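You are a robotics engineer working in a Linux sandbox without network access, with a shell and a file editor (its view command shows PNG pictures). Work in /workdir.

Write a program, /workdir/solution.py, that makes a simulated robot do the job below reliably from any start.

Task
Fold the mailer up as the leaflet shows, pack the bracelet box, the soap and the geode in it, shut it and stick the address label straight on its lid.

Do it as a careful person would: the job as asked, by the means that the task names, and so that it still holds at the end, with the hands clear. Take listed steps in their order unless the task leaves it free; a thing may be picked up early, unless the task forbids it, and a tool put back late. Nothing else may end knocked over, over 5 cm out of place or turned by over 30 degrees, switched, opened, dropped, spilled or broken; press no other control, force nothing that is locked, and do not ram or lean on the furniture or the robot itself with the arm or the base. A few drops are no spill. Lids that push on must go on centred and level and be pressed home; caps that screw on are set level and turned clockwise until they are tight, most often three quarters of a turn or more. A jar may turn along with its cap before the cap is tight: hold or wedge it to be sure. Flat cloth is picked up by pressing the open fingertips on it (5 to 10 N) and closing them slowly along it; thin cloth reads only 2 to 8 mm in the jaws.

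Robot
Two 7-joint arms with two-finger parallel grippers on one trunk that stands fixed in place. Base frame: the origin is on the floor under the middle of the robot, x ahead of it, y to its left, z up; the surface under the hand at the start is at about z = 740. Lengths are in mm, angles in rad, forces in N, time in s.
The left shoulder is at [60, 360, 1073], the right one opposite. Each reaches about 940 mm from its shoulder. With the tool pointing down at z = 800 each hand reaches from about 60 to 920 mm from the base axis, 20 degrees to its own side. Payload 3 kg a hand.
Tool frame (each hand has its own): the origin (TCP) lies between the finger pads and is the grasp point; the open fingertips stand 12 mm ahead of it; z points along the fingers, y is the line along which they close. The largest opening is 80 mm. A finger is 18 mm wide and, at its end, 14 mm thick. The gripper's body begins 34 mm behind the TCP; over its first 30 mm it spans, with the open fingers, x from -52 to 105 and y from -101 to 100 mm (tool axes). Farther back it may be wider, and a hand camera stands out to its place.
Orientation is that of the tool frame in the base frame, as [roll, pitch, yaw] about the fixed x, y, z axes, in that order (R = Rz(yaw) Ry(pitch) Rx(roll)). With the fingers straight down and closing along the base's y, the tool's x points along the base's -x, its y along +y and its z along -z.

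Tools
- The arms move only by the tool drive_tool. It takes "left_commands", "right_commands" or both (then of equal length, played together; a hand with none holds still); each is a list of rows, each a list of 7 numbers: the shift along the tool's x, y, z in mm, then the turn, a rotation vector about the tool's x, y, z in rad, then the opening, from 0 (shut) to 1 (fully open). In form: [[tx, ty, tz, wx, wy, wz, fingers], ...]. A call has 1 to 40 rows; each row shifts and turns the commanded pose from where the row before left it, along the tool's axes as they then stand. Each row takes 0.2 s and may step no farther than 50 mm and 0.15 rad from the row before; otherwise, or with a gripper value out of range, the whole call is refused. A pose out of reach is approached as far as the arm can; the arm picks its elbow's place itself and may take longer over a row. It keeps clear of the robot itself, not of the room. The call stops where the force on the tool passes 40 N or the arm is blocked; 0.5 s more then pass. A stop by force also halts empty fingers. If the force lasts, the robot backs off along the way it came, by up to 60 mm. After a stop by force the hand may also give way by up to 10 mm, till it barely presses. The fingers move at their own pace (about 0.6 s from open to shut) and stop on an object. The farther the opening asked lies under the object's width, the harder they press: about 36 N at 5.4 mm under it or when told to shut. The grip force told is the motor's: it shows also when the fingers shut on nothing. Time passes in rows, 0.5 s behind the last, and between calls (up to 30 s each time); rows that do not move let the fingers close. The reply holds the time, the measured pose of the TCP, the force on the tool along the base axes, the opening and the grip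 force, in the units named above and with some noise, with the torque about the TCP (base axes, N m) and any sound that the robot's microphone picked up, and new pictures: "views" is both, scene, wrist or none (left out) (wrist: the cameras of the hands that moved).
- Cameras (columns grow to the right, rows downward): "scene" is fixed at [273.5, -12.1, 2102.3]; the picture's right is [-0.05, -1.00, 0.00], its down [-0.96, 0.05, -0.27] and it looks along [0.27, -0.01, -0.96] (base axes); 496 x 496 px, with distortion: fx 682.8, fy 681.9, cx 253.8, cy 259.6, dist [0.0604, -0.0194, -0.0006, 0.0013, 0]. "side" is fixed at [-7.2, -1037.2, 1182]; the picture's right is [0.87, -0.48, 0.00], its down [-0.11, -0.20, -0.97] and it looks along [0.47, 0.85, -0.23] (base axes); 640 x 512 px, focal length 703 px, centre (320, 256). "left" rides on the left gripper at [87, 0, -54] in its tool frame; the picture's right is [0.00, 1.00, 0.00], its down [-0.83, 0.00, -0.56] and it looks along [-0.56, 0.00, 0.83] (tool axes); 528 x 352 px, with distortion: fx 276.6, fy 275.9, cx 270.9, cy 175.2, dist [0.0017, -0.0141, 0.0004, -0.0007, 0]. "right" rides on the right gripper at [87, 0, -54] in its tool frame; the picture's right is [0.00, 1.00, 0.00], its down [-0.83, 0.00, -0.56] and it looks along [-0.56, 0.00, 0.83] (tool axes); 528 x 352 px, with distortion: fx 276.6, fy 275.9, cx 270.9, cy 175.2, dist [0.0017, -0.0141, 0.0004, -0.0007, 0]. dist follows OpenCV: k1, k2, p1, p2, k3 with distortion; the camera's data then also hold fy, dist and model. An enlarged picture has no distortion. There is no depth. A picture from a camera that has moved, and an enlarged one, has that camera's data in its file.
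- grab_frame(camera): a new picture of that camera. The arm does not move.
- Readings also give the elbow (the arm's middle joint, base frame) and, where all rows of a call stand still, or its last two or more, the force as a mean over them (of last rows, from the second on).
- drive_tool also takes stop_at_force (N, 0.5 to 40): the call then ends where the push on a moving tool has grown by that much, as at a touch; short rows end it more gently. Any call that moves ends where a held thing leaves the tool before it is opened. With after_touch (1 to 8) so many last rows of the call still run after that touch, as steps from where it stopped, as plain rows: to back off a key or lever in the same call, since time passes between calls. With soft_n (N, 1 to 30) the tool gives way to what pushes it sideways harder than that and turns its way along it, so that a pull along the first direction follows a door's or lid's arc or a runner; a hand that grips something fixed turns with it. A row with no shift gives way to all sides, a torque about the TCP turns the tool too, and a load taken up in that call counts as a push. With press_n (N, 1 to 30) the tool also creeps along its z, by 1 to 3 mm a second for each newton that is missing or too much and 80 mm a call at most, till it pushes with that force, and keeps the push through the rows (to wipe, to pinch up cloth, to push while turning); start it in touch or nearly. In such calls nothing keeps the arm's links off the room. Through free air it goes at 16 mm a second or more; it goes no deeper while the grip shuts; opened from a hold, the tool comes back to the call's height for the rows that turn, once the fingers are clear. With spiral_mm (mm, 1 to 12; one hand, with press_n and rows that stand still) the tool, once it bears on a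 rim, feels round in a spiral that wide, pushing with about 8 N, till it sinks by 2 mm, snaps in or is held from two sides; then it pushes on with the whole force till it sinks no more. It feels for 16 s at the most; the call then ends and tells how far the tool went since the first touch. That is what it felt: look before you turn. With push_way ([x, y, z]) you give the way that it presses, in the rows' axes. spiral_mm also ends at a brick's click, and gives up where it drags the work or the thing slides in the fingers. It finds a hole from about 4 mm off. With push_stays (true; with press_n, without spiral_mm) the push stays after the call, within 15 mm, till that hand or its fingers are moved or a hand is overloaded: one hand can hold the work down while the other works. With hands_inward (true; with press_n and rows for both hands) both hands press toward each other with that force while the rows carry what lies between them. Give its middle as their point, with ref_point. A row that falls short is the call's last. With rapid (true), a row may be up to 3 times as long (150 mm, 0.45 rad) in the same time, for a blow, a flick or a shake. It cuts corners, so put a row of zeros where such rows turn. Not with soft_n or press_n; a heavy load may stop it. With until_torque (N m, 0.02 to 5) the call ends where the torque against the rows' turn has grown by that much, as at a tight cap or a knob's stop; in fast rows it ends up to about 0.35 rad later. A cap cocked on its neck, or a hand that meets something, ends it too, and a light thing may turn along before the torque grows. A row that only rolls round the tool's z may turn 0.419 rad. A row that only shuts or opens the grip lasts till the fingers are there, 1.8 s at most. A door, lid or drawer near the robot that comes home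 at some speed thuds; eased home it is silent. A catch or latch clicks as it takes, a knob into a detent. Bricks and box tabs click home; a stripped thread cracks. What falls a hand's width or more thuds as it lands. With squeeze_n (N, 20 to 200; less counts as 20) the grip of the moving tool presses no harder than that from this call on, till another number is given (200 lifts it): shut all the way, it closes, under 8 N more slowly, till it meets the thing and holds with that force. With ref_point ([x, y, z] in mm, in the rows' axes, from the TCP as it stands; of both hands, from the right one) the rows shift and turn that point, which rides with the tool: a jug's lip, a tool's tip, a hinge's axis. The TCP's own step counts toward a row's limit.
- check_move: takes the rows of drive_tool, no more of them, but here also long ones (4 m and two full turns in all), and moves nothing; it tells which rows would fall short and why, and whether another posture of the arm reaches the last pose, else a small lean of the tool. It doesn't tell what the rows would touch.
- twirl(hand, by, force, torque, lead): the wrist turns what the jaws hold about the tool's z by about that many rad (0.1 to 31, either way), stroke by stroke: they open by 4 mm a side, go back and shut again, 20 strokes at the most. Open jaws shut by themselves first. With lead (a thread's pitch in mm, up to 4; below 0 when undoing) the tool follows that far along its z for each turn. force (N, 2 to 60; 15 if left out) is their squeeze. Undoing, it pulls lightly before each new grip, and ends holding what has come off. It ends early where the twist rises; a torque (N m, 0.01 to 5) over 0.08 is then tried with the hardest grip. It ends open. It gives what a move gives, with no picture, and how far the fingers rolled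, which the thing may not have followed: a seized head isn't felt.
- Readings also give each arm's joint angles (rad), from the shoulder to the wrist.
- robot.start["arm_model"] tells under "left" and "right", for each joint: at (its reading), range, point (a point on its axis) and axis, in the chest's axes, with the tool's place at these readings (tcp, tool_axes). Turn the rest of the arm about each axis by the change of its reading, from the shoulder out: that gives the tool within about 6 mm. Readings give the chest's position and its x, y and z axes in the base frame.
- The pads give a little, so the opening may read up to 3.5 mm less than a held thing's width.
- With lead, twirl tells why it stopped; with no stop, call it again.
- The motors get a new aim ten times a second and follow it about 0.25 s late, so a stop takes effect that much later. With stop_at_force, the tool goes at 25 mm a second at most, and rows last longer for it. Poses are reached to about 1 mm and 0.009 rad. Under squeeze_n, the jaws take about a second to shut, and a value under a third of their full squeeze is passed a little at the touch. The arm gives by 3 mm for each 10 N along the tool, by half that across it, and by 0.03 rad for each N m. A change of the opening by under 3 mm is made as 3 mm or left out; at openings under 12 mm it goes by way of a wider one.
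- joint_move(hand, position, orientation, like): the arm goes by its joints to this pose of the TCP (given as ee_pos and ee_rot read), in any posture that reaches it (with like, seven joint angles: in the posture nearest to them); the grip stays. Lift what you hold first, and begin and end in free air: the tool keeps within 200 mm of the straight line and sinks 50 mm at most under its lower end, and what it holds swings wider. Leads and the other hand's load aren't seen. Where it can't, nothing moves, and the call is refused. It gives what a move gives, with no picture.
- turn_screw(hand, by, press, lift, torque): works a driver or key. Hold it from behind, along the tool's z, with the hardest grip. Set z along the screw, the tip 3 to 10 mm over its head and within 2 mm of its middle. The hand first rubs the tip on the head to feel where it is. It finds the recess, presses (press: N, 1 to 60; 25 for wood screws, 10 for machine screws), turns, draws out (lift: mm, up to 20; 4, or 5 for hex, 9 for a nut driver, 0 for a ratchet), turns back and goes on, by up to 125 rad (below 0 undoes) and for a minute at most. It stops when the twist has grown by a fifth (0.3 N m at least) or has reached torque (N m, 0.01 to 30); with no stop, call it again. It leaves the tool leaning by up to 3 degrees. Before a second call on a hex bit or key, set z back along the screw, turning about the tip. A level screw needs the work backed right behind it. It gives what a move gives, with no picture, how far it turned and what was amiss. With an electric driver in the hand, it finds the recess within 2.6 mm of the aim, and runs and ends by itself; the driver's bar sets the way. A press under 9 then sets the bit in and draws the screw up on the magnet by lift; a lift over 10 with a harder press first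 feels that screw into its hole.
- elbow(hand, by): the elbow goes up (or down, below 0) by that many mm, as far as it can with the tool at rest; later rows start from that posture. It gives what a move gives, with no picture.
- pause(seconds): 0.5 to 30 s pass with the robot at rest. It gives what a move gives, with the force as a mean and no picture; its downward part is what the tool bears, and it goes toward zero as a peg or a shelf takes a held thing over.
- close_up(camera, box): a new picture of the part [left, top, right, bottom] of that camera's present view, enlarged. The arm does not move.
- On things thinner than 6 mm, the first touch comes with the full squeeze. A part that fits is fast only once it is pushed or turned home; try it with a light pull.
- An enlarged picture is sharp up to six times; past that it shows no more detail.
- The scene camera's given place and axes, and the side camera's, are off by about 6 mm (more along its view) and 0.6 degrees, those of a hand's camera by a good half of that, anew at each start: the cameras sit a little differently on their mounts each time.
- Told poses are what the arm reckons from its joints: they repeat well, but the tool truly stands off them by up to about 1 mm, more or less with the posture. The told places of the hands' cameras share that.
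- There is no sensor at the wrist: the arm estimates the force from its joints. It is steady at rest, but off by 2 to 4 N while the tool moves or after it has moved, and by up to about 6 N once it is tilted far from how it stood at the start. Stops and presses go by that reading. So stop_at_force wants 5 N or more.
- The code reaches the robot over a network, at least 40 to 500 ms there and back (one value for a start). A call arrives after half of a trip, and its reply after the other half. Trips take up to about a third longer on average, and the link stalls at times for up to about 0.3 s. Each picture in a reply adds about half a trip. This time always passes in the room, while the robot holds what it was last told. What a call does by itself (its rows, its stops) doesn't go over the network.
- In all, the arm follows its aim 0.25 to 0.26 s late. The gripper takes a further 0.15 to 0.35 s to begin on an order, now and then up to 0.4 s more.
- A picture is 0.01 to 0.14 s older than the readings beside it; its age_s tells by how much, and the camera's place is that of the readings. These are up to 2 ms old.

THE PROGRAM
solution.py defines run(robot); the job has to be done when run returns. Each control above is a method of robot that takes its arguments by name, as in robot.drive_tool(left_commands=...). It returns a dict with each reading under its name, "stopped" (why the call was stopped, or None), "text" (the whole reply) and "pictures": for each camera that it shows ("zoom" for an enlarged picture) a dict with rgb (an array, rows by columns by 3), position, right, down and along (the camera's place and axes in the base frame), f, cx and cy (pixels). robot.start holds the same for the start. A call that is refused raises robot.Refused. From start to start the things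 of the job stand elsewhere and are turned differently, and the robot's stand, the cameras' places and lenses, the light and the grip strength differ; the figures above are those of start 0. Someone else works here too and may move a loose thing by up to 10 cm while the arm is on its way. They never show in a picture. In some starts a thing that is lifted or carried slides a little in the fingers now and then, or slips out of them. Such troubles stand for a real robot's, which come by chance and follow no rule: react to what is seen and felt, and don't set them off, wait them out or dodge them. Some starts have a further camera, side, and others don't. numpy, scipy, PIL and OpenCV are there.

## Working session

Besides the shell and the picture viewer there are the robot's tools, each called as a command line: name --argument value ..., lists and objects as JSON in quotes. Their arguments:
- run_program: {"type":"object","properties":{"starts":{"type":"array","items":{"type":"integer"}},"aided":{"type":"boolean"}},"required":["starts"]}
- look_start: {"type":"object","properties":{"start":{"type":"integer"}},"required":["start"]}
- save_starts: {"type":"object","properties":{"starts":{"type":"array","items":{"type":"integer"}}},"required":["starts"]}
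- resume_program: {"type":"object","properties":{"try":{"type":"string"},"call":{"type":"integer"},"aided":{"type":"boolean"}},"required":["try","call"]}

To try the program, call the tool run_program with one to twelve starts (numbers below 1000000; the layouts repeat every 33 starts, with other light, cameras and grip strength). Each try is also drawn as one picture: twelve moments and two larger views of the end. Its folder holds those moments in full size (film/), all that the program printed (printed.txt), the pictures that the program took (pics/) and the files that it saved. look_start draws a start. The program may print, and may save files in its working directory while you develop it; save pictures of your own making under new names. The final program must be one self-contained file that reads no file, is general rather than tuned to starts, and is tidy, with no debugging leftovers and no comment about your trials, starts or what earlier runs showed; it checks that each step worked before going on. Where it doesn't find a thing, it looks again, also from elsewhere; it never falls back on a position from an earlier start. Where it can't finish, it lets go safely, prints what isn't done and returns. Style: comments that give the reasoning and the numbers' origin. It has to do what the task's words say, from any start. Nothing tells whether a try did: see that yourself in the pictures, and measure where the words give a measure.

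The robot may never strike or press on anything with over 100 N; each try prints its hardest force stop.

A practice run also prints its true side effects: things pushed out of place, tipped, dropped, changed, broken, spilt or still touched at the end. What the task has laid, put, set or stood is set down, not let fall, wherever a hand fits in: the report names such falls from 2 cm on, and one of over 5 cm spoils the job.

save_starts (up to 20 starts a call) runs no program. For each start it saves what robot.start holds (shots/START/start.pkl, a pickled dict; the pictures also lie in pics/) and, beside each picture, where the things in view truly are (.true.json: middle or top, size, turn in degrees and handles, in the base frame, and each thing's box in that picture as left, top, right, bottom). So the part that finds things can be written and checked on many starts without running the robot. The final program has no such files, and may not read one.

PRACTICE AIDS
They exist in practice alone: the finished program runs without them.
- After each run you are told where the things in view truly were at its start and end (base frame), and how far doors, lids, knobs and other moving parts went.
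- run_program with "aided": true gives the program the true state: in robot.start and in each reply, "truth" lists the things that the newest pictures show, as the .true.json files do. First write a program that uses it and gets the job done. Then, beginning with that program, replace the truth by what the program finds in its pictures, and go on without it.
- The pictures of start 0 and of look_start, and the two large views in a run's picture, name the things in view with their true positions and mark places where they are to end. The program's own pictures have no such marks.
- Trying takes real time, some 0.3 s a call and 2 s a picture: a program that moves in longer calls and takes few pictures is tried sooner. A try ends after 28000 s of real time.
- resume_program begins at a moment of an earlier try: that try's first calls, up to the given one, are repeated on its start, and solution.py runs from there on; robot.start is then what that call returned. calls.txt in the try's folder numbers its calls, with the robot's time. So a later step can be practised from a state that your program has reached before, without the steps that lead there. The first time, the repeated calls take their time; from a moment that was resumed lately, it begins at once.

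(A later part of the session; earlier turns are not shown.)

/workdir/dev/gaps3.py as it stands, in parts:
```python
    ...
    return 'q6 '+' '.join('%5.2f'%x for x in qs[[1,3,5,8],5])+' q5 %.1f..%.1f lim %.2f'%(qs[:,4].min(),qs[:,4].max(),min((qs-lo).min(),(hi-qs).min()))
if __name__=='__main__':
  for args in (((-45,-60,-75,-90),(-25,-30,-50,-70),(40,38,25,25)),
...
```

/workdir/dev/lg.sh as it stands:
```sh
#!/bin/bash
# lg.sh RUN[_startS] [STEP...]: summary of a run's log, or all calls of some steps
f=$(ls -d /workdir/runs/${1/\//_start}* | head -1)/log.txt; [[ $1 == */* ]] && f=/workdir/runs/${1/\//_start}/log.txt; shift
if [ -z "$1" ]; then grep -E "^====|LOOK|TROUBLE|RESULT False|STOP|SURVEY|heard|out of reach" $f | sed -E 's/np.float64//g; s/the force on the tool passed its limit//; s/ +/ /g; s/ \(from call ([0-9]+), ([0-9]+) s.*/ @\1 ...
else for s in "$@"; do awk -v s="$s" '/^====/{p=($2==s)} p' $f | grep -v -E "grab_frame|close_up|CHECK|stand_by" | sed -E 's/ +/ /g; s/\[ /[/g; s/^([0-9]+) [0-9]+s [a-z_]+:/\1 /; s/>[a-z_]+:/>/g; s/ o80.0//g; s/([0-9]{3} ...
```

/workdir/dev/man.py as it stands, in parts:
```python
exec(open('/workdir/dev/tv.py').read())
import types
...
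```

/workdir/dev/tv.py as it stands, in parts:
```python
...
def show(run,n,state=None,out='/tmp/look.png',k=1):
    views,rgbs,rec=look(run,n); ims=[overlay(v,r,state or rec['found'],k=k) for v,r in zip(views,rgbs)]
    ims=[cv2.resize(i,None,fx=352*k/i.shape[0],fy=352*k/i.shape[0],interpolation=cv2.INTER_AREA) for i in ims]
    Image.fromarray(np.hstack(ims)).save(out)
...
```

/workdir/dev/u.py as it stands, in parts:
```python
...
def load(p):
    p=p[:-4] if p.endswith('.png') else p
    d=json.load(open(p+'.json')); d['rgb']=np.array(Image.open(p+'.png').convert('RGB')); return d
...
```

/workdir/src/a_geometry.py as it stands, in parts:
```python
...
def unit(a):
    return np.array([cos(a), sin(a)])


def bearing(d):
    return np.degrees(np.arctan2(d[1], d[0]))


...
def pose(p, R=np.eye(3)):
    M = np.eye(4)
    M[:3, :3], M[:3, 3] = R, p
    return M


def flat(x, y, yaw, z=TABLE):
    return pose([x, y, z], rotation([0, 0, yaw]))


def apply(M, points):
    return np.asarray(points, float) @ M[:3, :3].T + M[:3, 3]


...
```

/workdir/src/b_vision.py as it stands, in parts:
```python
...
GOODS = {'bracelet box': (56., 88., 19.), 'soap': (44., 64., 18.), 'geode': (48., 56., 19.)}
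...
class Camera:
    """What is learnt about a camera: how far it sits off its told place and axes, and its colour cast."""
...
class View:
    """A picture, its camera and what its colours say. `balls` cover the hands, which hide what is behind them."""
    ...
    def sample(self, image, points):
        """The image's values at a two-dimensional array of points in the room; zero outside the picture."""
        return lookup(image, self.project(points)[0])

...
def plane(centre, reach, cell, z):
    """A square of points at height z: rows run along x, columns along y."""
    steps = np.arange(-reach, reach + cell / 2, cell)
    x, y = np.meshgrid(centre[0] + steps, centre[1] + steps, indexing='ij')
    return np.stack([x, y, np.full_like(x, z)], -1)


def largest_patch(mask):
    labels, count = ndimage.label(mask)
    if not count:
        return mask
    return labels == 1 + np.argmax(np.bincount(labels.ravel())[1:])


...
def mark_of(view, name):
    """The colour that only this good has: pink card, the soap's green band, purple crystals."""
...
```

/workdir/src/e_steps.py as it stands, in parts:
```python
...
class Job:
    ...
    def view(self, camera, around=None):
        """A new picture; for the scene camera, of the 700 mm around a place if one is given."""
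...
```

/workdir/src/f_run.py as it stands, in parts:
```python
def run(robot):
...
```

```bash
cd /workdir && grep -n "^def \|^class \|    def " src/b_vision.py; sed -n '/^class View/,/^def /p' src/b_vision.py; sed -n '/^def mark_of/,/^def white_patches/p' src/b_vision.py; grep -n "GOODS =" -A3 src/a_geometry.py; cat dev/tv.py; grep -n "pic" runs/098_start17/log.txt | awk -F: '$2+0>=532 && $2+0<=650' | cut -c1-60 | grep left | tr '\n' ';'
```

```text
9:def chroma(rgb):
15:class Camera:
18:    def __init__(self, name):
25:class View:
28:    def __init__(self, picture, camera, balls):
51:    def balance(self, rgb):
60:    def frame(self):
63:    def project(self, points):
75:    def sample(self, image, points):
79:    def silhouette(self, frames, shrink=1):
88:def lookup(image, pixels):
93:def plane(centre, reach, cell, z):
100:def largest_patch(mask):
109:def overlap_score(views, around):
117:    def score(state):
123:def climb(score, guess, spread):
128:    def value(state):
148:def match_edges(view, state, reach):
184:def fit_edges(views, state, spread, cameras=()):
193:    def unpack(x):
198:    def misses(x):
223:def agreement(views, state):
236:def follow(views, guesses, spread):
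253:def find_blank(views):
272:def mark_of(view, name):
281:def top_of(view, name):
292:def spot_good(views, name, floor=TABLE):
301:def rectangle(points):
307:def measure_good(view, name, near, floor=TABLE):
333:def white_patches(view, frame, reach, least_light=1.):
344:def find_label(view, near=(620, -280), reach=360):
class View:
    """A picture, its camera and what its colours say. `balls` cover the hands, which hide what is behind them."""

    def __init__(self, picture, camera, balls):
        self.camera = camera
        axes = np.array([picture['right'], picture['down'], picture['along']], float).T
        self.told = pose(picture['position'], Rotation.from_matrix(axes).as_matrix())
        self.focal = np.array([picture['f'], picture.get('fy', picture['f'])], float)
        self.centre = np.array([picture['cx'], picture['cy']], float) - .5
        self.dist = picture.get('dist')
        rgb = cv2.GaussianBlur(np.asarray(picture['rgb'], np.float32), (0, 0), .6)
        self.shape = rgb.shape[:2]
        self.clear = np.ones(self.shape, np.uint8)
        pixels, depths = self.project(balls[:, :3])
        for pixel, depth, radius in zip(pixels, depths, balls[:, 3]):
            if depth > 2.5 * radius + 30 and np.abs(pixel).max() < 2000:
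                cv2.circle(self.clear, tuple(int(c) for c in pixel), int(1.25 * radius * self.focal[0] / depth), 0, -1)
        self.clear = self.clear > 0
        self.balance(rgb)
        rgb *= camera.gain
        self.red, self.blue = chroma(rgb)
        self.light = rgb.mean(-1) / WOOD.mean()
        self.tealness = (rgb[..., 1] + rgb[..., 2]) / 2 - rgb[..., 0]
        self.teal = (self.red < -.33) & (np.abs(self.blue) < .25) & self.clear
        self.warm = (self.red - self.blue > .22) & (self.red > -.02) & (self.blue < -.06) & self.clear

    def balance(self, rgb):
        """Sets the camera's gains so that the wood in the middle of the table has its usual colour."""
        x, y = np.meshgrid(np.arange(540, 720, 6.), np.arange(-450, 520, 6.))
        colours = self.sample(rgb, np.stack([x, y, np.full_like(x, TABLE)], -1)).reshape(-1, 3)
        red, blue = chroma(colours)
        colours = colours[(red > 0) & (red < .36) & (blue < -.13) & (blue > -.55)]
        if len(colours) > 500:
            self.camera.gain = WOOD / np.median(colours, 0)

    def frame(self):
        return self.told @ pose(self.camera.error[:3], rotation(self.camera.error[3:]))

    def project(self, points):
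        frame = self.frame()
        q = (points - frame[:3, 3]) @ frame[:3, :3]
        xy = q[..., :2] / np.maximum(q[..., 2:], 10)
        if self.dist is not None:
            k1, k2, p1, p2, k3 = self.dist
            x, y = np.clip(xy[..., 0], -1.3, 1.3), np.clip(xy[..., 1], -1.3, 1.3)
            r = x * x + y * y
            xy = xy * (1 + r * (k1 + r * (k2 + r * k3)))[..., None] + np.stack(
                [2 * p1 * x * y + p2 * (r + 2 * x * x), 2 * p2 * x * y + p1 * (r + 2 * y * y)], -1)
        return xy * self.focal + self.centre, q[..., 2]

    def sample(self, image, points):
        """The image's values at a two-dimensional array of points in the room; zero outside the picture."""
        return lookup(image, self.project(points)[0])

    def silhouette(self, frames, shrink=1):
        mask = np.zeros((self.shape[0] // shrink, self.shape[1] // shrink), np.uint8)
        corners = self.project(np.vstack([apply(frame, OUTLINE[name]) for name, frame in frames.items()]))[0]
        corners = np.clip(((corners + .5) / shrink - .5) * 8, -3e4, 3e4).astype(np.int32)
        for polygon in np.split(corners, np.cumsum([len(OUTLINE[name]) for name in frames])[:-1]):
            cv2.fillConvexPoly(mask, polygon, 1, shift=3)
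        return mask


def lookup(image, pixels):
def mark_of(view, name):
    """The colour that only this good has: pink card, the soap's green band, purple crystals."""
    if name == 'bracelet box':
        return (view.red > .3) & (view.blue > -.08) & (view.blue < .45) & (view.light > .4) & view.clear
    if name == 'soap':
        return (view.red < -.07) & (view.blue < -.22) & (view.light > .4) & view.clear
    return (view.blue > .55) & (view.red > .1) & view.clear


def top_of(view, name):
    """The colours of a good's top: its mark, with the cream soap or the geode's pale rim."""
    mask = mark_of(view, name)
    if name == 'soap':
        pale = (view.red < .11) & (view.light > 1.1) | (view.red < .08) & (view.blue > -.24) & (view.light > .7)      # in light or shade
        mask = mask | pale & (view.red > -.3) & (view.blue < -.07)
    if name == 'geode':
        mask = mask | (view.blue > -.12) & (view.red > -.27) & (view.red < .22) & (view.light > .6) | (view.blue > .3)
    return mask & view.clear


def spot_good(views, name, floor=TABLE):
    """Where most of the views show a good's mark, or None."""
    points = plane((620, 150), 520, 4., floor + GOODS[name][2])
    marked = sum(ndimage.uniform_filter(view.sample(mark_of(view, name), points), 5) for view in views)
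    bare = sum(ndimage.uniform_filter(view.sample(view.warm & ~top_of(view, name), points), 3) for view in views)
    score = ndimage.uniform_filter(marked - bare, 7 if name == 'bracelet box' else 2)
    return points[largest_patch(score > .7 * score.max())].mean(0)[:2] if score.max() > .45 else None


def rectangle(points):
    """Middle, bearing of the short side, short and long side of the least rectangle around the points."""
    centre, (a, b), angle = cv2.minAreaRect(points[:, :2].astype(np.float32))
    return np.array(centre), wrap(angle + 90 * (a > b), -90, 180), min(a, b) + .5, max(a, b) + .5


def measure_good(view, name, near, floor=TABLE):
    """The pose of a good near a place: x runs along its short side. None if it is not seen whole."""
    short, long, height = GOODS[name]
    points = plane(near, 150, 1., floor + height)
    mark = largest_patch(ndimage.binary_opening(view.sample(mark_of(view, name), points) > .5, iterations=2))
    if mark.sum() < 120:
        return None
    top = view.sample(top_of(view, name), points) > .5
    top &= np.linalg.norm(points - points[mark].mean(0), axis=-1) < np.hypot(short, long) / 2 + 14
    top = ndimage.binary_fill_holes(ndimage.binary_closing(top, iterations=2))
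    top = largest_patch(ndimage.binary_opening(top, iterations=4))
    if name != 'geode':
        # A box shows a side too. Its top is what stays of the patch when that is slid away by the side's width.
        shift = (points[mark].mean(0) - view.frame()[:3, 3]) * (height / (view.frame()[2, 3] - floor))
        top &= ndimage.shift(top, shift[:2] * (1. if name == 'bracelet box' else .6), order=0)
    if top.sum() < .5 * short * long:
        return None
    centre, yaw, a, b = rectangle(points[top])
    if abs(a - short) > 9 or abs(b - long) > 10:
        return None
    if name == 'geode':
        # An uneven stone sits still in the jaws where it is narrowest.
        yaw = min(range(-90, 90, 2), key=lambda turn: np.ptp(points[top][:, :2] @ unit(turn)))
    return flat(*centre, yaw, floor)


def white_patches(view, frame, reach, least_light=1.):
import json,glob,pickle,time,sys
from PIL import Image
for _f in sorted(glob.glob('/workdir/src/[a-f]_*.py')): exec(compile(open(_f).read(),_f,'exec'))
np.set_printoptions(precision=1, suppress=True, linewidth=200)
def truth(s):
    d={}
    for f in glob.glob(f'/workdir/shots/{s}/pics/*.true.json'):
        j=json.load(open(f))
        for t in (j if isinstance(j,list) else j['things']): d[t['name']]=t
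    return d
def balls_of(r):
    out=[]
    for h in HANDS:
        b=hand_balls(r[h+'_opening']); out.append(np.c_[apply(pose(r[h+'_ee_pos'],Rotation.from_euler('xyz',r[h+'_ee_rot']).as_matrix()),b[:,:3]),b[:,3]])
    return np.vstack(out)
def shot(s):
    st=pickle.load(open(f'/workdir/shots/{s}/start.pkl','rb')); mounts=[Camera(c) for c in ('scene','left','right')]
    return [View(st['pictures'][c.name],c,balls_of(st)) for c in mounts],truth(s),st
def overlay(view,rgb,state,rows=None,k=1):
    im=cv2.resize(np.ascontiguousarray(rgb),None,fx=k,fy=k,interpolation=cv2.INTER_CUBIC)
    for n,f in panel_frames(state).items():
        cv2.polylines(im,[np.int32(np.clip(((view.project(apply(f,OUTLINE[n]))[0]+.5)*k-.5)*8,-3e4,3e4))],True,(255,255,0),1,cv2.LINE_AA,3)
    if rows is not None:
        for r in rows: cv2.circle(im,tuple(np.int32((r[6:8]+.5)*k)),1,(255,0,0),-1)
    return im
def look(run,n):
    """views, rgbs and record of a look of a run"""
    d='/workdir/runs/'+run.replace('/','_start'); rec=pickle.load(open(f'{d}/look_{n}.pkl','rb')); views=[];rgbs=[]
    for m in rec['views']:
        f=sorted((p for p in glob.glob(f"{d}/pics/*.png") if '/000_' not in p),key=lambda p:int(p.split('/')[-1].split('_')[0]))[m['pic']-1]; j=json.load(open(f[:-4]+'.json')); j['rgb']=np.array(Image.open(f).convert('RGB'))
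        c=Camera(m['camera']); c.error=m['error']; c.gain=m['gain']; views.append(View(j,c,m['balls'])); rgbs.append(j['rgb'])
    return views,rgbs,rec
def show(run,n,state=None,out='/tmp/look.png',k=1):
    views,rgbs,rec=look(run,n); ims=[overlay(v,r,state or rec['found'],k=k) for v,r in zip(views,rgbs)]
    ims=[cv2.resize(i,None,fx=352*k/i.shape[0],fy=352*k/i.shape[0],interpolation=cv2.INTER_AREA) for i in ims]
    Image.fromarray(np.hstack(ims)).save(out)
def runviews(run,count=99):
    """survey views of a run (first pictures), with the final calibration"""
    d='/workdir/runs/'+run.replace('/','_start'); st=pickle.load(open(d+'/state_1.pkl','rb')); cams={}
    for n,c in st['cameras'].items(): cams[n]=Camera(n); cams[n].__dict__.update(c)
    fs=sorted((p for p in glob.glob(f"{d}/pics/*.png") if '/000_' not in p),key=lambda p:int(p.split('/')[-1].split('_')[0]))[:count]; out=[]
    for f in fs:
        j=json.load(open(f[:-4]+'.json')); j['rgb']=np.array(Image.open(f).convert('RGB')); n=f[:-4].split('_')[-1].replace('zoom','scene')
        v=View(j,cams[n],np.zeros((1,4))); v.rgb=j['rgb']; out.append(v)
    return out,st
def topdown(v,z=TABLE):
    g=Room.GRID.copy(); g[...,2]=z
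    return v.sample(v.rgb,g).astype(np.uint8)[::-1,::-1]
def goodview(run,n):
    d='/workdir/runs/'+run.replace('/','_start'); rec=pickle.load(open(f'{d}/good_{n}.pkl','rb')); m=rec['view']
    f=sorted((p for p in glob.glob(f"{d}/pics/*.png") if '/000_' not in p),key=lambda p:int(p.split('/')[-1].split('_')[0]))[m['pic']-1]
    j=json.load(open(f[:-4]+'.json')); j['rgb']=np.array(Image.open(f).convert('RGB'))
    c=Camera(m['camera']); c.error=m['error']; c.gain=m['gain']; v=View(j,c,m['balls']); v.rgb=j['rgb']
    return v,rec
517:533 grab_frame left pic 86;524:541 grab_frame left pic 89;530:546 grab_frame left pic 90;538:554 grab_frame left pic 92;543:560 grab_frame left pic 94;546:563 grab_frame left pic 95;551:568 grab_frame left pic 96;559:577 grab_frame left pic 99;565:582 grab_frame left pic 100;572:589 grab_frame left pic 102;577:595 grab_frame left pic 104;580:598 grab_frame left pic 105;585:603 grab_frame left pic 106;593:612 grab_frame left pic 109;604:624 grab_frame left pic 111;608:628 grab_frame left pic 113;613:633 grab_frame left pic 114;620:641 grab_frame left pic 117;629:649 grab_frame left pic 118;
```

```bash
cd /workdir && cat > /tmp/c.py <<'E'
exec(open('/workdir/dev/tv.py').read())
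def pic(run,k,cam=None):
    d='/workdir/runs/'+run.replace('/','_start')
    f=sorted((p for p in glob.glob(f"{d}/pics/*.png") if '/000_' not in p),key=lambda p:int(p.split('/')[-1].split('_')[0]))[k-1]
    j=json.load(open(f[:-4]+'.json')); j['rgb']=np.array(Image.open(f).convert('RGB'))
    if cam is None:
        cam=Camera('left'); cam.__dict__.update(pickle.load(open(d+'/state_14.pkl','rb'))['cameras']['left'])
    v=View(j,cam,np.zeros((1,4))); v.rgb=j['rgb']; return v
if __name__=='__main__':
    rows=[]
    for ks in ((86,89,90),(96,99,100)):
        vs=[pic('098/17',k) for k in ks]
        ims=[]
        for v in vs:
            im=v.rgb.copy(); m=mark_of(v,'soap'); e=m&~ndimage.binary_erosion(m); im[e]=(255,0,0); ims.append(im); print(v.camera.gain)
        rows.append(np.hstack(ims))
    Image.fromarray(np.vstack(rows)).save('/tmp/s.png')
E
python3 /tmp/c.py
```

```text
[1. 1. 1.]
[1. 1. 1.]
[1. 1. 1.]
[1. 1. 1.]
[1. 1. 1.]
[1. 1. 1.]
```

View /tmp/s.png

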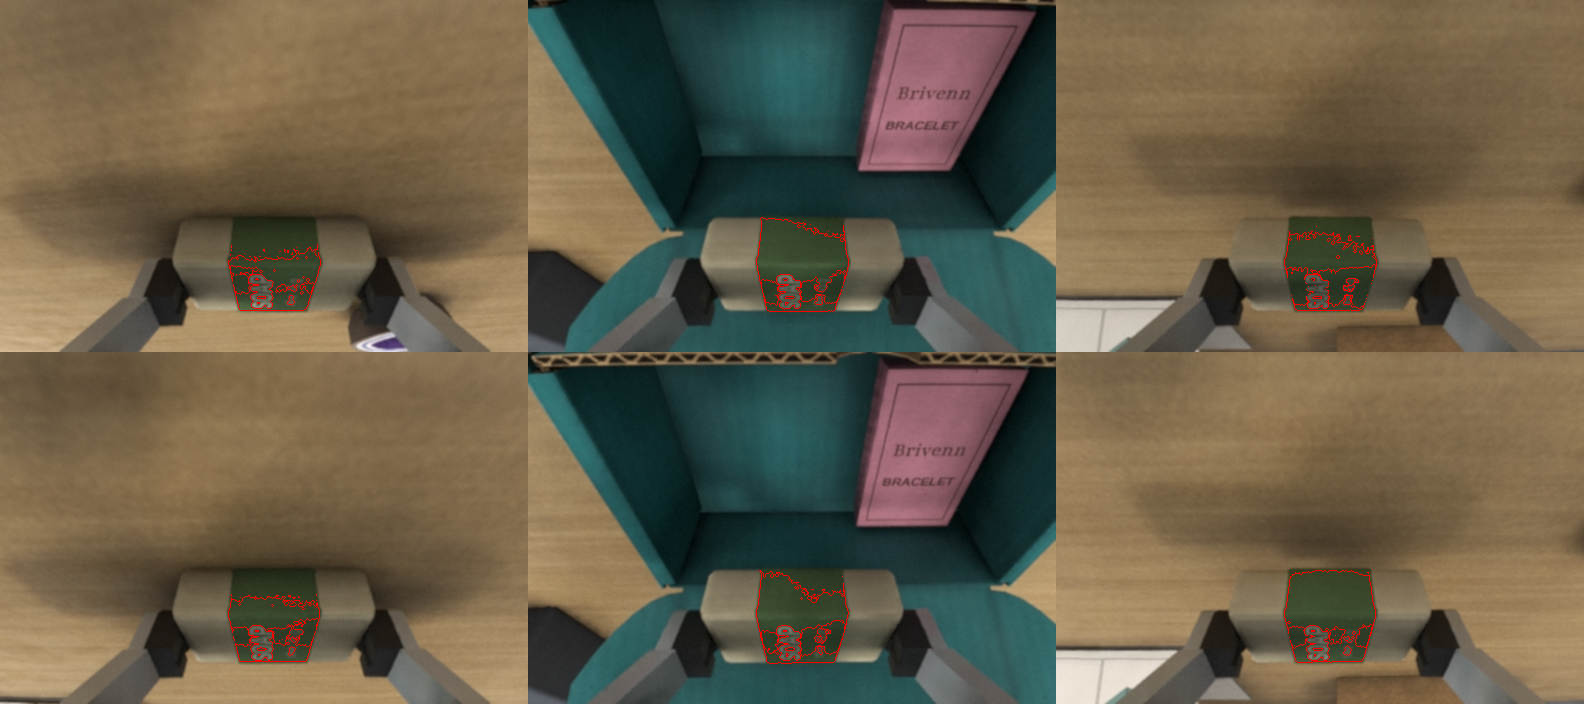

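```bash
cd /workdir && cat > dev/slid.py <<'E'
exec(open('/tmp/c.py').read().replace("__main__","x")) if False else None
exec(open('/workdir/dev/tv.py').read())
import re,os
def pic(d,k,cam,fs):
    f=fs[k-1]; j=json.load(open(f[:-4]+'.json')); j['rgb']=np.array(Image.open(f).convert('RGB'))
    v=View(j,cam,np.zeros((1,4))); v.rgb=j['rgb']; return v
CAM=pose([87,0,-54],Rotation.from_matrix(np.array([[0,1,0],[-.829,0,-.559],[-.559,0,.829]]).T).as_matrix())
def cases():
    for log in sorted(glob.glob('/workdir/runs/*/log.txt')):
        d=os.path.dirname(log); txt=open(log).read()
        if 'SLID' not in txt: continue
        sts=sorted(glob.glob(d+'/state_*.pkl'),key=lambda p:int(p.split('_')[-1][:-4]))
        fs=sorted((p for p in glob.glob(f"{d}/pics/*.png") if '/000_' not in p),key=lambda p:int(p.split('/')[-1].split('_')[0]))
        if not fs: continue
        cam=Camera('left'); cam.__dict__.update(pickle.load(open(sts[-1],'rb'))['cameras']['left'])
        lines=txt.splitlines(); first=None; last=None
        for i,l in enumerate(lines):
            m=re.match(r'\d+ grab_frame left pic (\d+)',l)
            if m:
                last=int(m[1])
                if 'take:' in lines[i-1] and ' grip ' in lines[i-1]: first=last
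            m=re.match(r'\s+SLID (.*?) \[(.*?)\] mark (\S+) true (.*)',l)
            if m and first:
                try: a,b=pic(d,first,cam,fs),pic(d,last,cam,fs)
                except Exception as e: continue
                true=np.array(m[4].strip('[] ').split(),float) if '[' in m[4] else None
                yield d.split('/')[-1],m[1],first,last,a,b,true,np.array(m[2].split(),float)
def tool(v): return v.told@np.linalg.inv(CAM)
if __name__=='__main__':
    out=[]
    for d,name,k0,k1,a,b,true,got in cases():
        for v in (a,b): v.camera=pickle.loads(pickle.dumps(v.camera))
        out.append((d,name,k0,k1,a,b,true,got))
    print(len(out))
    for c in out:
        for v in c[4:6]:
            for k in ('tealness','teal','warm'): delattr(v,k)
            for k in ('red','blue','light'): setattr(v,k,getattr(v,k).astype(np.float16))
    pickle.dump(out,open('/tmp/slid.pkl','wb'))
E
time python3 dev/slid.py; ls -la /tmp/slid.pkl
```

```text
159
-rw-r--r-- 1 agent agent 591320851 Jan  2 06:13 /tmp/slid.pkl
real	0m11.888s
user	0m7.847s
sys	0m2.687s
```

```bash
cd /workdir && cat > /tmp/d.py <<'E'
exec(open('/workdir/dev/slid.py').read().replace("__main__","x"))
C=pickle.load(open('/tmp/slid.pkl','rb'))
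for c in C:
    for v in c[4:6]:
        for k in ('red','blue','light'): setattr(v,k,getattr(v,k).astype(np.float32))
def mk(view,name,least):
    if name == 'bracelet box':
        return (view.red > .3) & (view.blue > -.08) & (view.blue < .45) & (view.light > least) & view.clear
    if name == 'soap':
        return (view.red < -.07) & (view.blue < -.22) & (view.light > least) & view.clear
    return (view.blue > .55) & (view.red > .1) & view.clear
def meas(v,name,held,least):
    P=tool(v); points = apply(P @ held, plane((0, 0), 60, 1., GOODS[name][2]))
    mark = largest_patch(ndimage.binary_closing(v.sample(mk(v, name,least), points) > .5, iterations=3))
    return ((points[mark].mean(0) - P[:3, 3]) @ P[:3, 0] if mark.sum() > 120 else np.nan), mark.sum()
if __name__=='__main__':
  for least in (.4,.25,.12):
    errs={n:[] for n in GOODS}; bad=[]
    for d,name,k0,k1,a,b,true,got in C:
        P=tool(a); held=np.linalg.inv(P)@flat(*(P[:3,3]+12*P[:3,2])[:2],bearing(P[:,0]))
        (m0,n0),(m1,n1)=meas(a,name,held,least),meas(b,name,held,least)
        t=np.nan if true is None else true[:2]@unit(bearing(tool(b)[:,0]))
        errs[name].append(m1-m0-t)
        if abs(m1-m0-t)>3.5: bad.append(f'{d} {name[:4]} {k0},{k1} got {m1-m0:.1f} true {t:.1f} n {n0} {n1}')
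    print(least,{n:(len(e),round(np.nanstd(e),2),round(np.nanmax(np.abs(e)),1),int(np.isnan(e).sum())) for n,e in errs.items()}); print('   '+'\n   '.join(bad[:14]))
E
python3 /tmp/d.py
```

```text
0.4 {'bracelet box': (54, np.float64(1.51), np.float64(5.9), 0), 'soap': (55, np.float64(6.2), np.float64(20.8), 1), 'geode': (50, np.float64(1.41), np.float64(4.5), 1)}
   085_start0 soap 16,17 got 8.1 true 1.7 n 986 887
   085_start1 brac 30,31 got 0.5 true 4.2 n 4890 4818
   085_start14 brac 116,119 got 9.2 true 3.3 n 4770 3261
   085_start14 soap 127,130 got 2.2 true -1.3 n 1514 1632
   085_start9 brac 22,23 got -1.2 true 3.6 n 4739 4834
   087_start0 brac 31,32 got -0.1 true 3.8 n 4741 4736
   087_start0 brac 100,107 got -0.1 true 3.9 n 4363 4351
   087_start0 brac 118,125 got -0.4 true 3.3 n 4403 4432
   087_start0 brac 136,143 got -0.1 true 4.7 n 4334 4341
   087_start0 brac 154,161 got -0.5 true 3.9 n 4376 4410
   087_start0 brac 172,179 got -0.2 true 4.0 n 4425 4404
   087_start1 geod 98,101 got -0.2 true 4.3 n 611 613
   087_start3 brac 19,20 got -0.1 true 3.8 n 4855 4857
   087_start5 brac 22,23 got 0.2 true 3.9 n 4929 4879
0.25 {'bracelet box': (54, np.float64(1.53), np.float64(6.2), 0), 'soap': (55, np.float64(2.08), np.float64(8.6), 0), 'geode': (50, np.float64(1.41), np.float64(4.5), 1)}
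   085_start0 soap 16,17 got 8.0 true 1.7 n 1068 928
   085_start1 brac 30,31 got 0.6 true 4.2 n 4965 4891
   085_start14 brac 116,119 got 9.5 true 3.3 n 4853 3264
   085_start9 brac 22,23 got -1.0 true 3.6 n 4837 4898
   087_start0 brac 31,32 got -0.1 true 3.8 n 4819 4795
   087_start0 brac 100,107 got -0.1 true 3.9 n 4397 4394
   087_start0 brac 118,125 got -0.4 true 3.3 n 4460 4475
   087_start0 brac 136,143 got -0.0 true 4.7 n 4367 4379
   087_start0 brac 154,161 got -0.5 true 3.9 n 4427 4456
   087_start0 brac 172,179 got -0.2 true 4.0 n 4462 4453
   087_start1 geod 98,101 got -0.2 true 4.3 n 611 613
   087_start3 brac 19,20 got -0.3 true 3.8 n 4887 4955
   087_start5 brac 22,23 got 0.3 true 3.9 n 4996 4921
   092_start0 brac 83,86 got 0.7 true 4.4 n 4702 4624
0.12 {'bracelet box': (54, np.float64(1.52), np.float64(6.0), 0), 'soap': (55, np.float64(2.01), np.float64(7.2), 0), 'geode': (50, np.float64(1.41), np.float64(4.5), 1)}
   085_start0 soap 16,17 got 8.1 true 1.7 n 1113 939
   085_start1 brac 30,31 got 0.3 true 4.2 n 4966 4954
   085_start14 brac 116,119 got 9.3 true 3.3 n 4938 3328
   085_start9 brac 22,23 got -1.2 true 3.6 n 4845 4986
   087_start0 brac 31,32 got 0.0 true 3.8 n 4843 4798
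   087_start0 brac 100,107 got -0.1 true 3.9 n 4429 4416
   087_start0 brac 118,125 got -0.3 true 3.3 n 4497 4494
   087_start0 brac 136,143 got 0.1 true 4.7 n 4428 4394
   087_start0 brac 154,161 got -0.4 true 3.9 n 4460 4469
   087_start0 brac 172,179 got -0.3 true 4.0 n 4471 4489
   087_start1 geod 98,101 got -0.2 true 4.3 n 611 613
   087_start3 brac 19,20 got -0.3 true 3.8 n 4923 4972
   087_start5 brac 22,23 got 0.3 true 3.9 n 4997 4935
   087_start5 brac 79,82 got 1.0 true 4.5 n 5067 4919
```

```bash
cd /workdir && cat > /tmp/e.py <<'E'
exec(open('/tmp/d.py').read().replace('__main__"','zz"',0).replace("if __name__=='__main__':","if 0:"))
ims=[]
for d,name,k0,k1,a,b,true,got in C:
    P=tool(a); held=np.linalg.inv(P)@flat(*(P[:3,3]+12*P[:3,2])[:2],bearing(P[:,0]))
    (m0,n0),(m1,n1)=meas(a,name,held,.12),meas(b,name,held,.12)
    t=np.nan if true is None else true[:2]@unit(bearing(tool(b)[:,0]))
    if not abs(m1-m0)<2.0 or abs(t)>5:
        print(f'{d} {name[:4]} {k0},{k1} got {m1-m0:.1f} true {t:.1f} {true} n {n0} {n1}')
        pair=[]
        for v in (a,b):
            im=v.rgb.copy(); m=mk(v,name,.12); im[m&~ndimage.binary_erosion(m)]=(255,0,0); pair.append(im[120:,130:400])
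        ims.append(np.hstack(pair))
while len(ims)%3: ims.append(0*ims[0])
Image.fromarray(np.vstack([np.hstack(ims[i:i+3]) for i in range(0,min(len(ims),18),3)])).save('/tmp/s.png')
E
python3 /tmp/e.py
```

```text
085_start0 soap 16,17 got 8.1 true 1.7 [-0.8  1.7 -6.6] n 1113 939
085_start14 brac 116,119 got 9.3 true 3.3 [-3.3  0.6 -6.6] n 4938 3328
095_start10 geod 82,85 got -2.7 true 1.1 [-1.1  0.9  0.7] n 439 626
095_start15 geod 22,60 got nan true -80.5 [368.3 -80.  -39.6] n 635 0
098_start17 soap 114,118 got 9.0 true 1.8 [-1.8  0.1 -4.3] n 1577 1226
```

View /tmp/s.png

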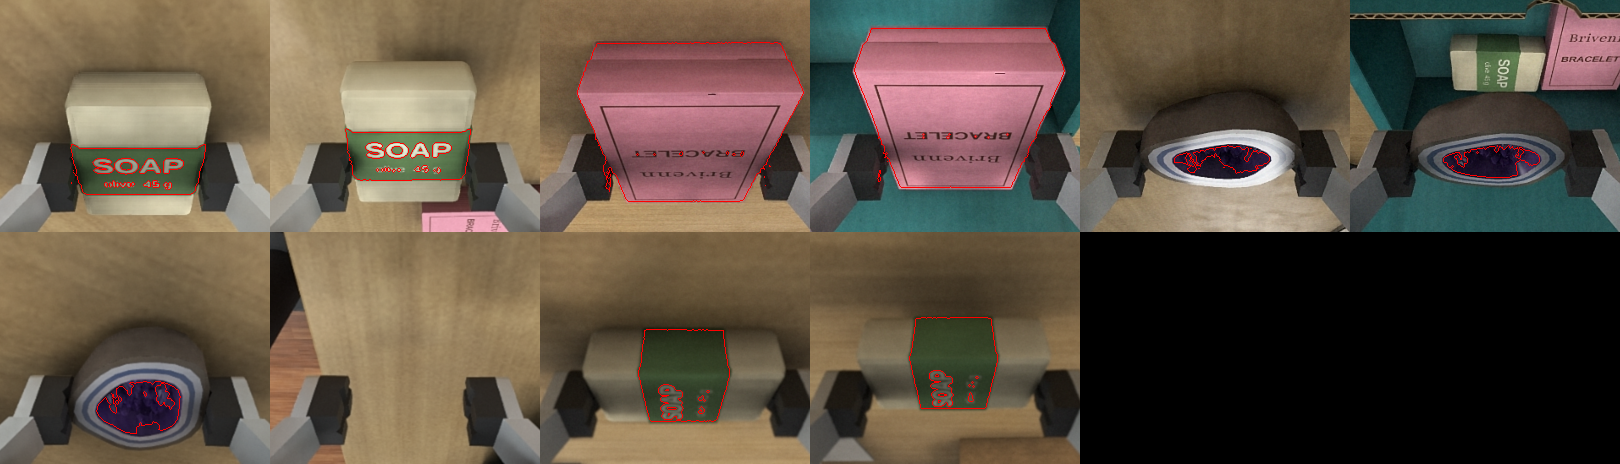

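```bash
cd /workdir; grep -h "SLID" runs/*/log.txt | sed -E 's/.*SLID (\w+).*true/\1/' | tr -d '[]' | awk '{printf "%s %s %s %s\n",$1,$2,$3,$4}' | awk '$4<-2.5 || $2>5 || $2<-5 || $3>5 || $3<-5' | head -20; grep -c "slipped out" runs/*/log.txt | grep -v ":0" | tr '\n' ' '
```

```text
soap -0.8 1.7 -6.6
bracelet -3.3 0.6 -6.6
geode 368.3 -80. -39.6
soap -1.8 0.1 -4.3
runs/083_start4/log.txt:1 runs/085_start0/log.txt:1 runs/085_start14/log.txt:4 runs/087_start0/log.txt:1 runs/087_start1/log.txt:1 runs/087_start2/log.txt:1 runs/092_start0/log.txt:1 runs/092_start3/log.txt:1 runs/092_start4/log.txt:1 runs/095_start15/log.txt:1 runs/095_start3/log.txt:1 runs/098_start12/log.txt:1 
```

```bash
cd /workdir && for s in 17 8 12 16 19 6 11; do echo "-- $s"; awk '/^====/{st=$2} /LOOK x/&&(st==9||st==11||st==12||st==13||st==14||st==17||st==21){print st,$2,$3,$4,$5,$6}' runs/098_start$s/log.txt | tr '\n' ';' | cut -c1-520; echo; done
```

```text
-- 17
9 x=569 y=92 yaw=-89 F=81 B=66;11 x=572 y=95(+0.9) yaw=-91 F=90 B=88;12 x=574(+2.8) y=94(+1.4) yaw=-91 F=90 B=90;13 x=574(+4.1) y=30 yaw=-90 F=90 B=90;14 x=573(+3.4) y=31 yaw=-90 F=90 B=90;

-- 8
9 x=571 y=200 yaw=-90 F=81 B=66;11 x=577 y=201 yaw=-91 F=90 B=88;12 x=578(+1.8) y=200 yaw=-91 F=90 B=90;13 x=576(+2.2) y=72 yaw=-90 F=90 B=90;14 x=578(+3.7) y=72(+0.9) yaw=-90 F=90 B=90;17 x=583(+1.9) y=73 yaw=-89 F=90 B=90;17 x=582(+1.3) y=73 yaw=-89 F=90 B=90;21 x=589(-1.4) y=74(+1.6) yaw=-89 F=90 B=90;

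-- 12
9 x=502 y=31(+1.3) yaw=-89 F=81 B=67;11 x=509 y=35(+1.4) yaw=-91 F=90 B=89;12 x=510(+1.6) y=35 yaw=-91 F=90 B=90;14 x=510(+1.7) y=35(+1.4) yaw=-91 F=90 B=90;17 x=511(+1.2) y=38 yaw=-90 F=90 B=90;17 x=511 y=39 yaw=-90 F=90 B=90;21 x=517(-2.2) y=38(+1.2) yaw=-90 F=90 B=90;

-- 16
9 x=555 y=130 yaw=-89 F=81 B=67;11 x=560(+2.5) y=130 yaw=-90 F=88 B=90;12 x=561(+2.7) y=129 yaw=-90 F=90 B=90;14 x=561(+3.3) y=129 yaw=-90 F=90 B=90;17 x=564(+3.1) y=128 yaw=-91 F=90 B=90;17 x=565(+2.8) y=128 yaw=-91 F=90 B=90;21 x=569(-1.7) y=128 yaw=-91 F=90 B=90;

-- 19
9 x=527(+2.3) y=51 yaw=-90 F=81 B=67;11 x=537(+1.6) y=53 yaw=-94 F=90 B=88;12 x=537(+3.2) y=53 yaw=-94 F=90 B=90;13 x=529(+5.4) y=30 yaw=-90 F=90 B=90;14 x=529(+5.2) y=30 yaw=-90 F=90 B=90;17 x=540(+3.6) y=30(-0.9) yaw=-86 F=90 B=90;17 x=539(+2.5) y=30(-1.0) yaw=-86 F=90 B=90;21 x=549 y=30(-1.5) yaw=-86 F=90 B=90;

-- 6
9 x=472 y=214 yaw=-93 F=80 B=66;11 x=475 y=217 yaw=-94 F=89 B=88;12 x=476(+2.1) y=216(-1.7) yaw=-94 F=90 B=90;13 x=521(+2.2) y=110(-1.2) yaw=-91 F=90 B=90;14 x=521(+2.3) y=111 yaw=-91 F=90 B=90;17 x=527(+1.7) y=111(-0.9) yaw=-88 F=90 B=90;17 x=527(+1.6) y=111(-1.0) yaw=-88 F=90 B=90;21 x=532(-1.9) y=110(-1.1) yaw=-88 F=90 B=90;

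-- 11
9 x=610 y=139 yaw=-90 F=80 B=67;11 x=616 y=139 yaw=-92 F=90 B=88;12 x=617(+1.8) y=139(-1.6) yaw=-92 F=90 B=90;13 x=606(+2.0) y=-20 yaw=-90 F=90 B=90;14 x=606(+2.1) y=-20 yaw=-90 F=90 B=90;17 x=608(+1.2) y=-17 yaw=-90 F=90 B=90;17 x=608(+1.0) y=-18 yaw=-90 F=90 B=90;21 x=614(-0.9) y=-18 yaw=-90 F=90 B=90;
```

```bash
cd /workdir && W=190 dev/lg.sh 098/19 15 | grep -v joint_move | sed -n 6,16p; python3 - <<'E'
exec(open('/workdir/dev/tv.py').read())
import re
for s in (17,8,12,16,19,6,11):
    txt=open(f'/workdir/runs/098_start{s}/log.txt').read()
    n0=int(re.search(r'==== 14 .*from call (\d+)',txt)[1])
    ns=sorted(int(f.split('_')[-1][:-4]) for f in glob.glob(f'/workdir/runs/098_start{s}/look_*.pkl'))
    n=[k for k in ns if k<=n0][-1]
    rec=pickle.load(open(f'/workdir/runs/098_start{s}/look_{n}.pkl','rb')); t=rec['truth']; f=rec['found']
    print(s,n,'dx',round(f['x']-t['x'],1),{k:(round(t.get(k,np.nan),1),round(f.get(k,0),1)) for k in ('front','back','lid','tuck','left outer','right outer','left wing')})
E
```

```text
553 1528>1449 grip 1 |l [749 293 761.7] F[0 0 -1] o63.6
555 1528>1456 move 5 |l [750 292 811.3] F[-1 -2 -2] o63.6
 LOOK x=529(+4.9) y=34 yaw=-90 F=90 B=90 L=-24 T=18 lbe=90 lfe=90 lo=90 lt=93 li=87 rbe=90 rfe=90 ro=90 rt=93(+4.1) ri=87 [0.2s 0.99]
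561 1533 travel 40 |l [549 14.2 847.6] F[0 -1 0] o63.6 e13
 SLID soap [-9.6 0.1 0. ] mark 4.9 true [-2.9 -0.2 -0.9]
563 1537 move 2 |l [560 11. 846.2] F[-2 0 -1] o63.6
564 1538>1477 move 15 |l [561 10.6 819.7] F[-1 1 -1] o63.6 e10 STOP stopped in row 8 (left hand): the force on the tool changed by as much as was asked; the c
 TROUBLE stopped in row 8 (left hand): the force on the tool changed by as much as was asked; the commanded pose now lies on the row's line, as far along as the tool got
565 2124 withdraw pause |l [560 11. 821.2] F[-2 0 -1] o63.6 e11 |r [500 -159 1048.7] F[2 0 2] e0f
566 2124 withdraw 11 |l [551 11.2 874.4] F[-2 -1 -2] o63.6 e11
568 2126>1491 travel 40 |l [752 270 799.7] F[0 0 -1] o63.6 e1
17 466 dx 4.1 {'front': (nan, 90.0), 'back': (nan, 90.0), 'lid': (-22.9, np.float64(-22.1)), 'tuck': (19.3, np.float64(18.4)), 'left outer': (89.5, 90.0), 'right outer': (89.5, 90.0), 'left wing': (-1.5, 0)}
8 458 dx 2.2 {'front': (nan, 90.0), 'back': (nan, 90.0), 'lid': (-21.9, np.float64(-22.5)), 'tuck': (19.1, np.float64(19.4)), 'left outer': (89.5, 90.0), 'right outer': (89.5, 90.0), 'left wing': (-1.4, 0)}
12 558 dx 1.6 {'front': (nan, 90.0), 'back': (nan, 90.0), 'lid': (-22.2, np.float64(-22.5)), 'tuck': (17.0, np.float64(15.7)), 'left outer': (89.5, 90.0), 'right outer': (89.5, 90.0), 'left wing': (-1.5, 0)}
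16 492 dx 2.7 {'front': (nan, 90.0), 'back': (nan, 90.0), 'lid': (-24.4, np.float64(-24.4)), 'tuck': (18.9, np.float64(18.9)), 'left outer': (89.5, 90.0), 'right outer': (89.5, 90.0), 'left wing': (-1.5, 0)}
19 513 dx 5.4 {'front': (nan, 90.0), 'back': (nan, 90.0), 'lid': (-24.4, np.float64(-23.2)), 'tuck': (18.8, np.float64(17.5)), 'left outer': (89.5, 90.0), 'right outer': (89.5, 90.0), 'left wing': (-1.5, 0)}
6 599 dx 2.2 {'front': (nan, 90.0), 'back': (nan, 90.0), 'lid': (-24.1, np.float64(-24.1)), 'tuck': (19.3, np.float64(19.0)), 'left outer': (89.5, 90.0), 'right outer': (89.5, 90.0), 'left wing': (-1.4, 0)}
11 530 dx 2.0 {'front': (nan, 90.0), 'back': (nan, 90.0), 'lid': (-22.8, np.float64(-23.6)), 'tuck': (18.9, np.float64(19.2)), 'left outer': (89.5, 90.0), 'right outer': (89.5, 90.0), 'left wing': (-1.5, 0)}
```

```bash
cd /workdir && python3 - <<'E'
exec(open('/workdir/dev/tv.py').read())
import re
for s in (17,8,16,19):
    txt=open(f'/workdir/runs/098_start{s}/log.txt').read()
    n0=int(re.search(r'==== 11 .*from call (\d+)',txt)[1])
    ns=sorted(int(f.split('_')[-1][:-4]) for f in glob.glob(f'/workdir/runs/098_start{s}/look_*.pkl'))
    out=[]
    for n in [k for k in ns if k>=n0]:
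        rec=pickle.load(open(f'/workdir/runs/098_start{s}/look_{n}.pkl','rb')); t=rec['truth']; f=rec['found']
        out.append(f"{n}:{f['x']-t['x']:.1f}/F{t.get('front',np.nan):.1f}/B{t.get('back',np.nan):.1f}".replace('nan',''))
    print(s,' '.join(out))
show('098/19',513,k=2)
E
```

```text
17 391:0.6/F/B 431:0.5/F/B 453:2.8/F/B 466:4.1/F/B 483:3.4/F/B 517:2.9/F/B 538:3.0/F/B 555:3.8/F/B 573:2.9/F/B 590:3.7/F/B 608:3.2/F/B 638:5.2/F/B 657:1.4/F/B
8 385:1.1/F/B 424:0.6/F/B 445:1.8/F/B 458:2.2/F/B 473:3.7/F/B 503:3.5/F/B 529:2.9/F/B 544:1.9/F/B 556:1.3/F/B 574:1.6/F/B 592:1.3/F/B 604:-0.9/F/B 633:-1.4/F/B 649:-1.2/F89.3/B 674:-1.2/F/B 707:-0.9/F/B
16 432:1.1/F/B 469:2.5/F/B 492:2.7/F/B 509:3.3/F/B 541:3.4/F/B 568:3.2/F/B89.3 584:3.1/F/B 597:2.8/F/B 616:1.1/F/B 634:0.7/F/B 646:-0.4/F/B 674:-1.7/F/B 690:-1.5/F89.3/B 715:-1.4/F/B 750:-1.6/F/B
19 437:2.1/F/B 478:1.6/F/B 500:3.2/F/B 513:5.4/F/B 529:5.2/F/B 559:4.9/F/B 578:3.6/F/B 593:7.2/F/B 618:3.5/F/B 633:3.6/F/B 645:2.5/F/B 663:2.6/F/B 681:2.7/F/B 693:1.7/F/B 720:-0.1/F/B 736:-0.2/F89.4/B 762:0.1/F/B 797:0.2/F/B
```

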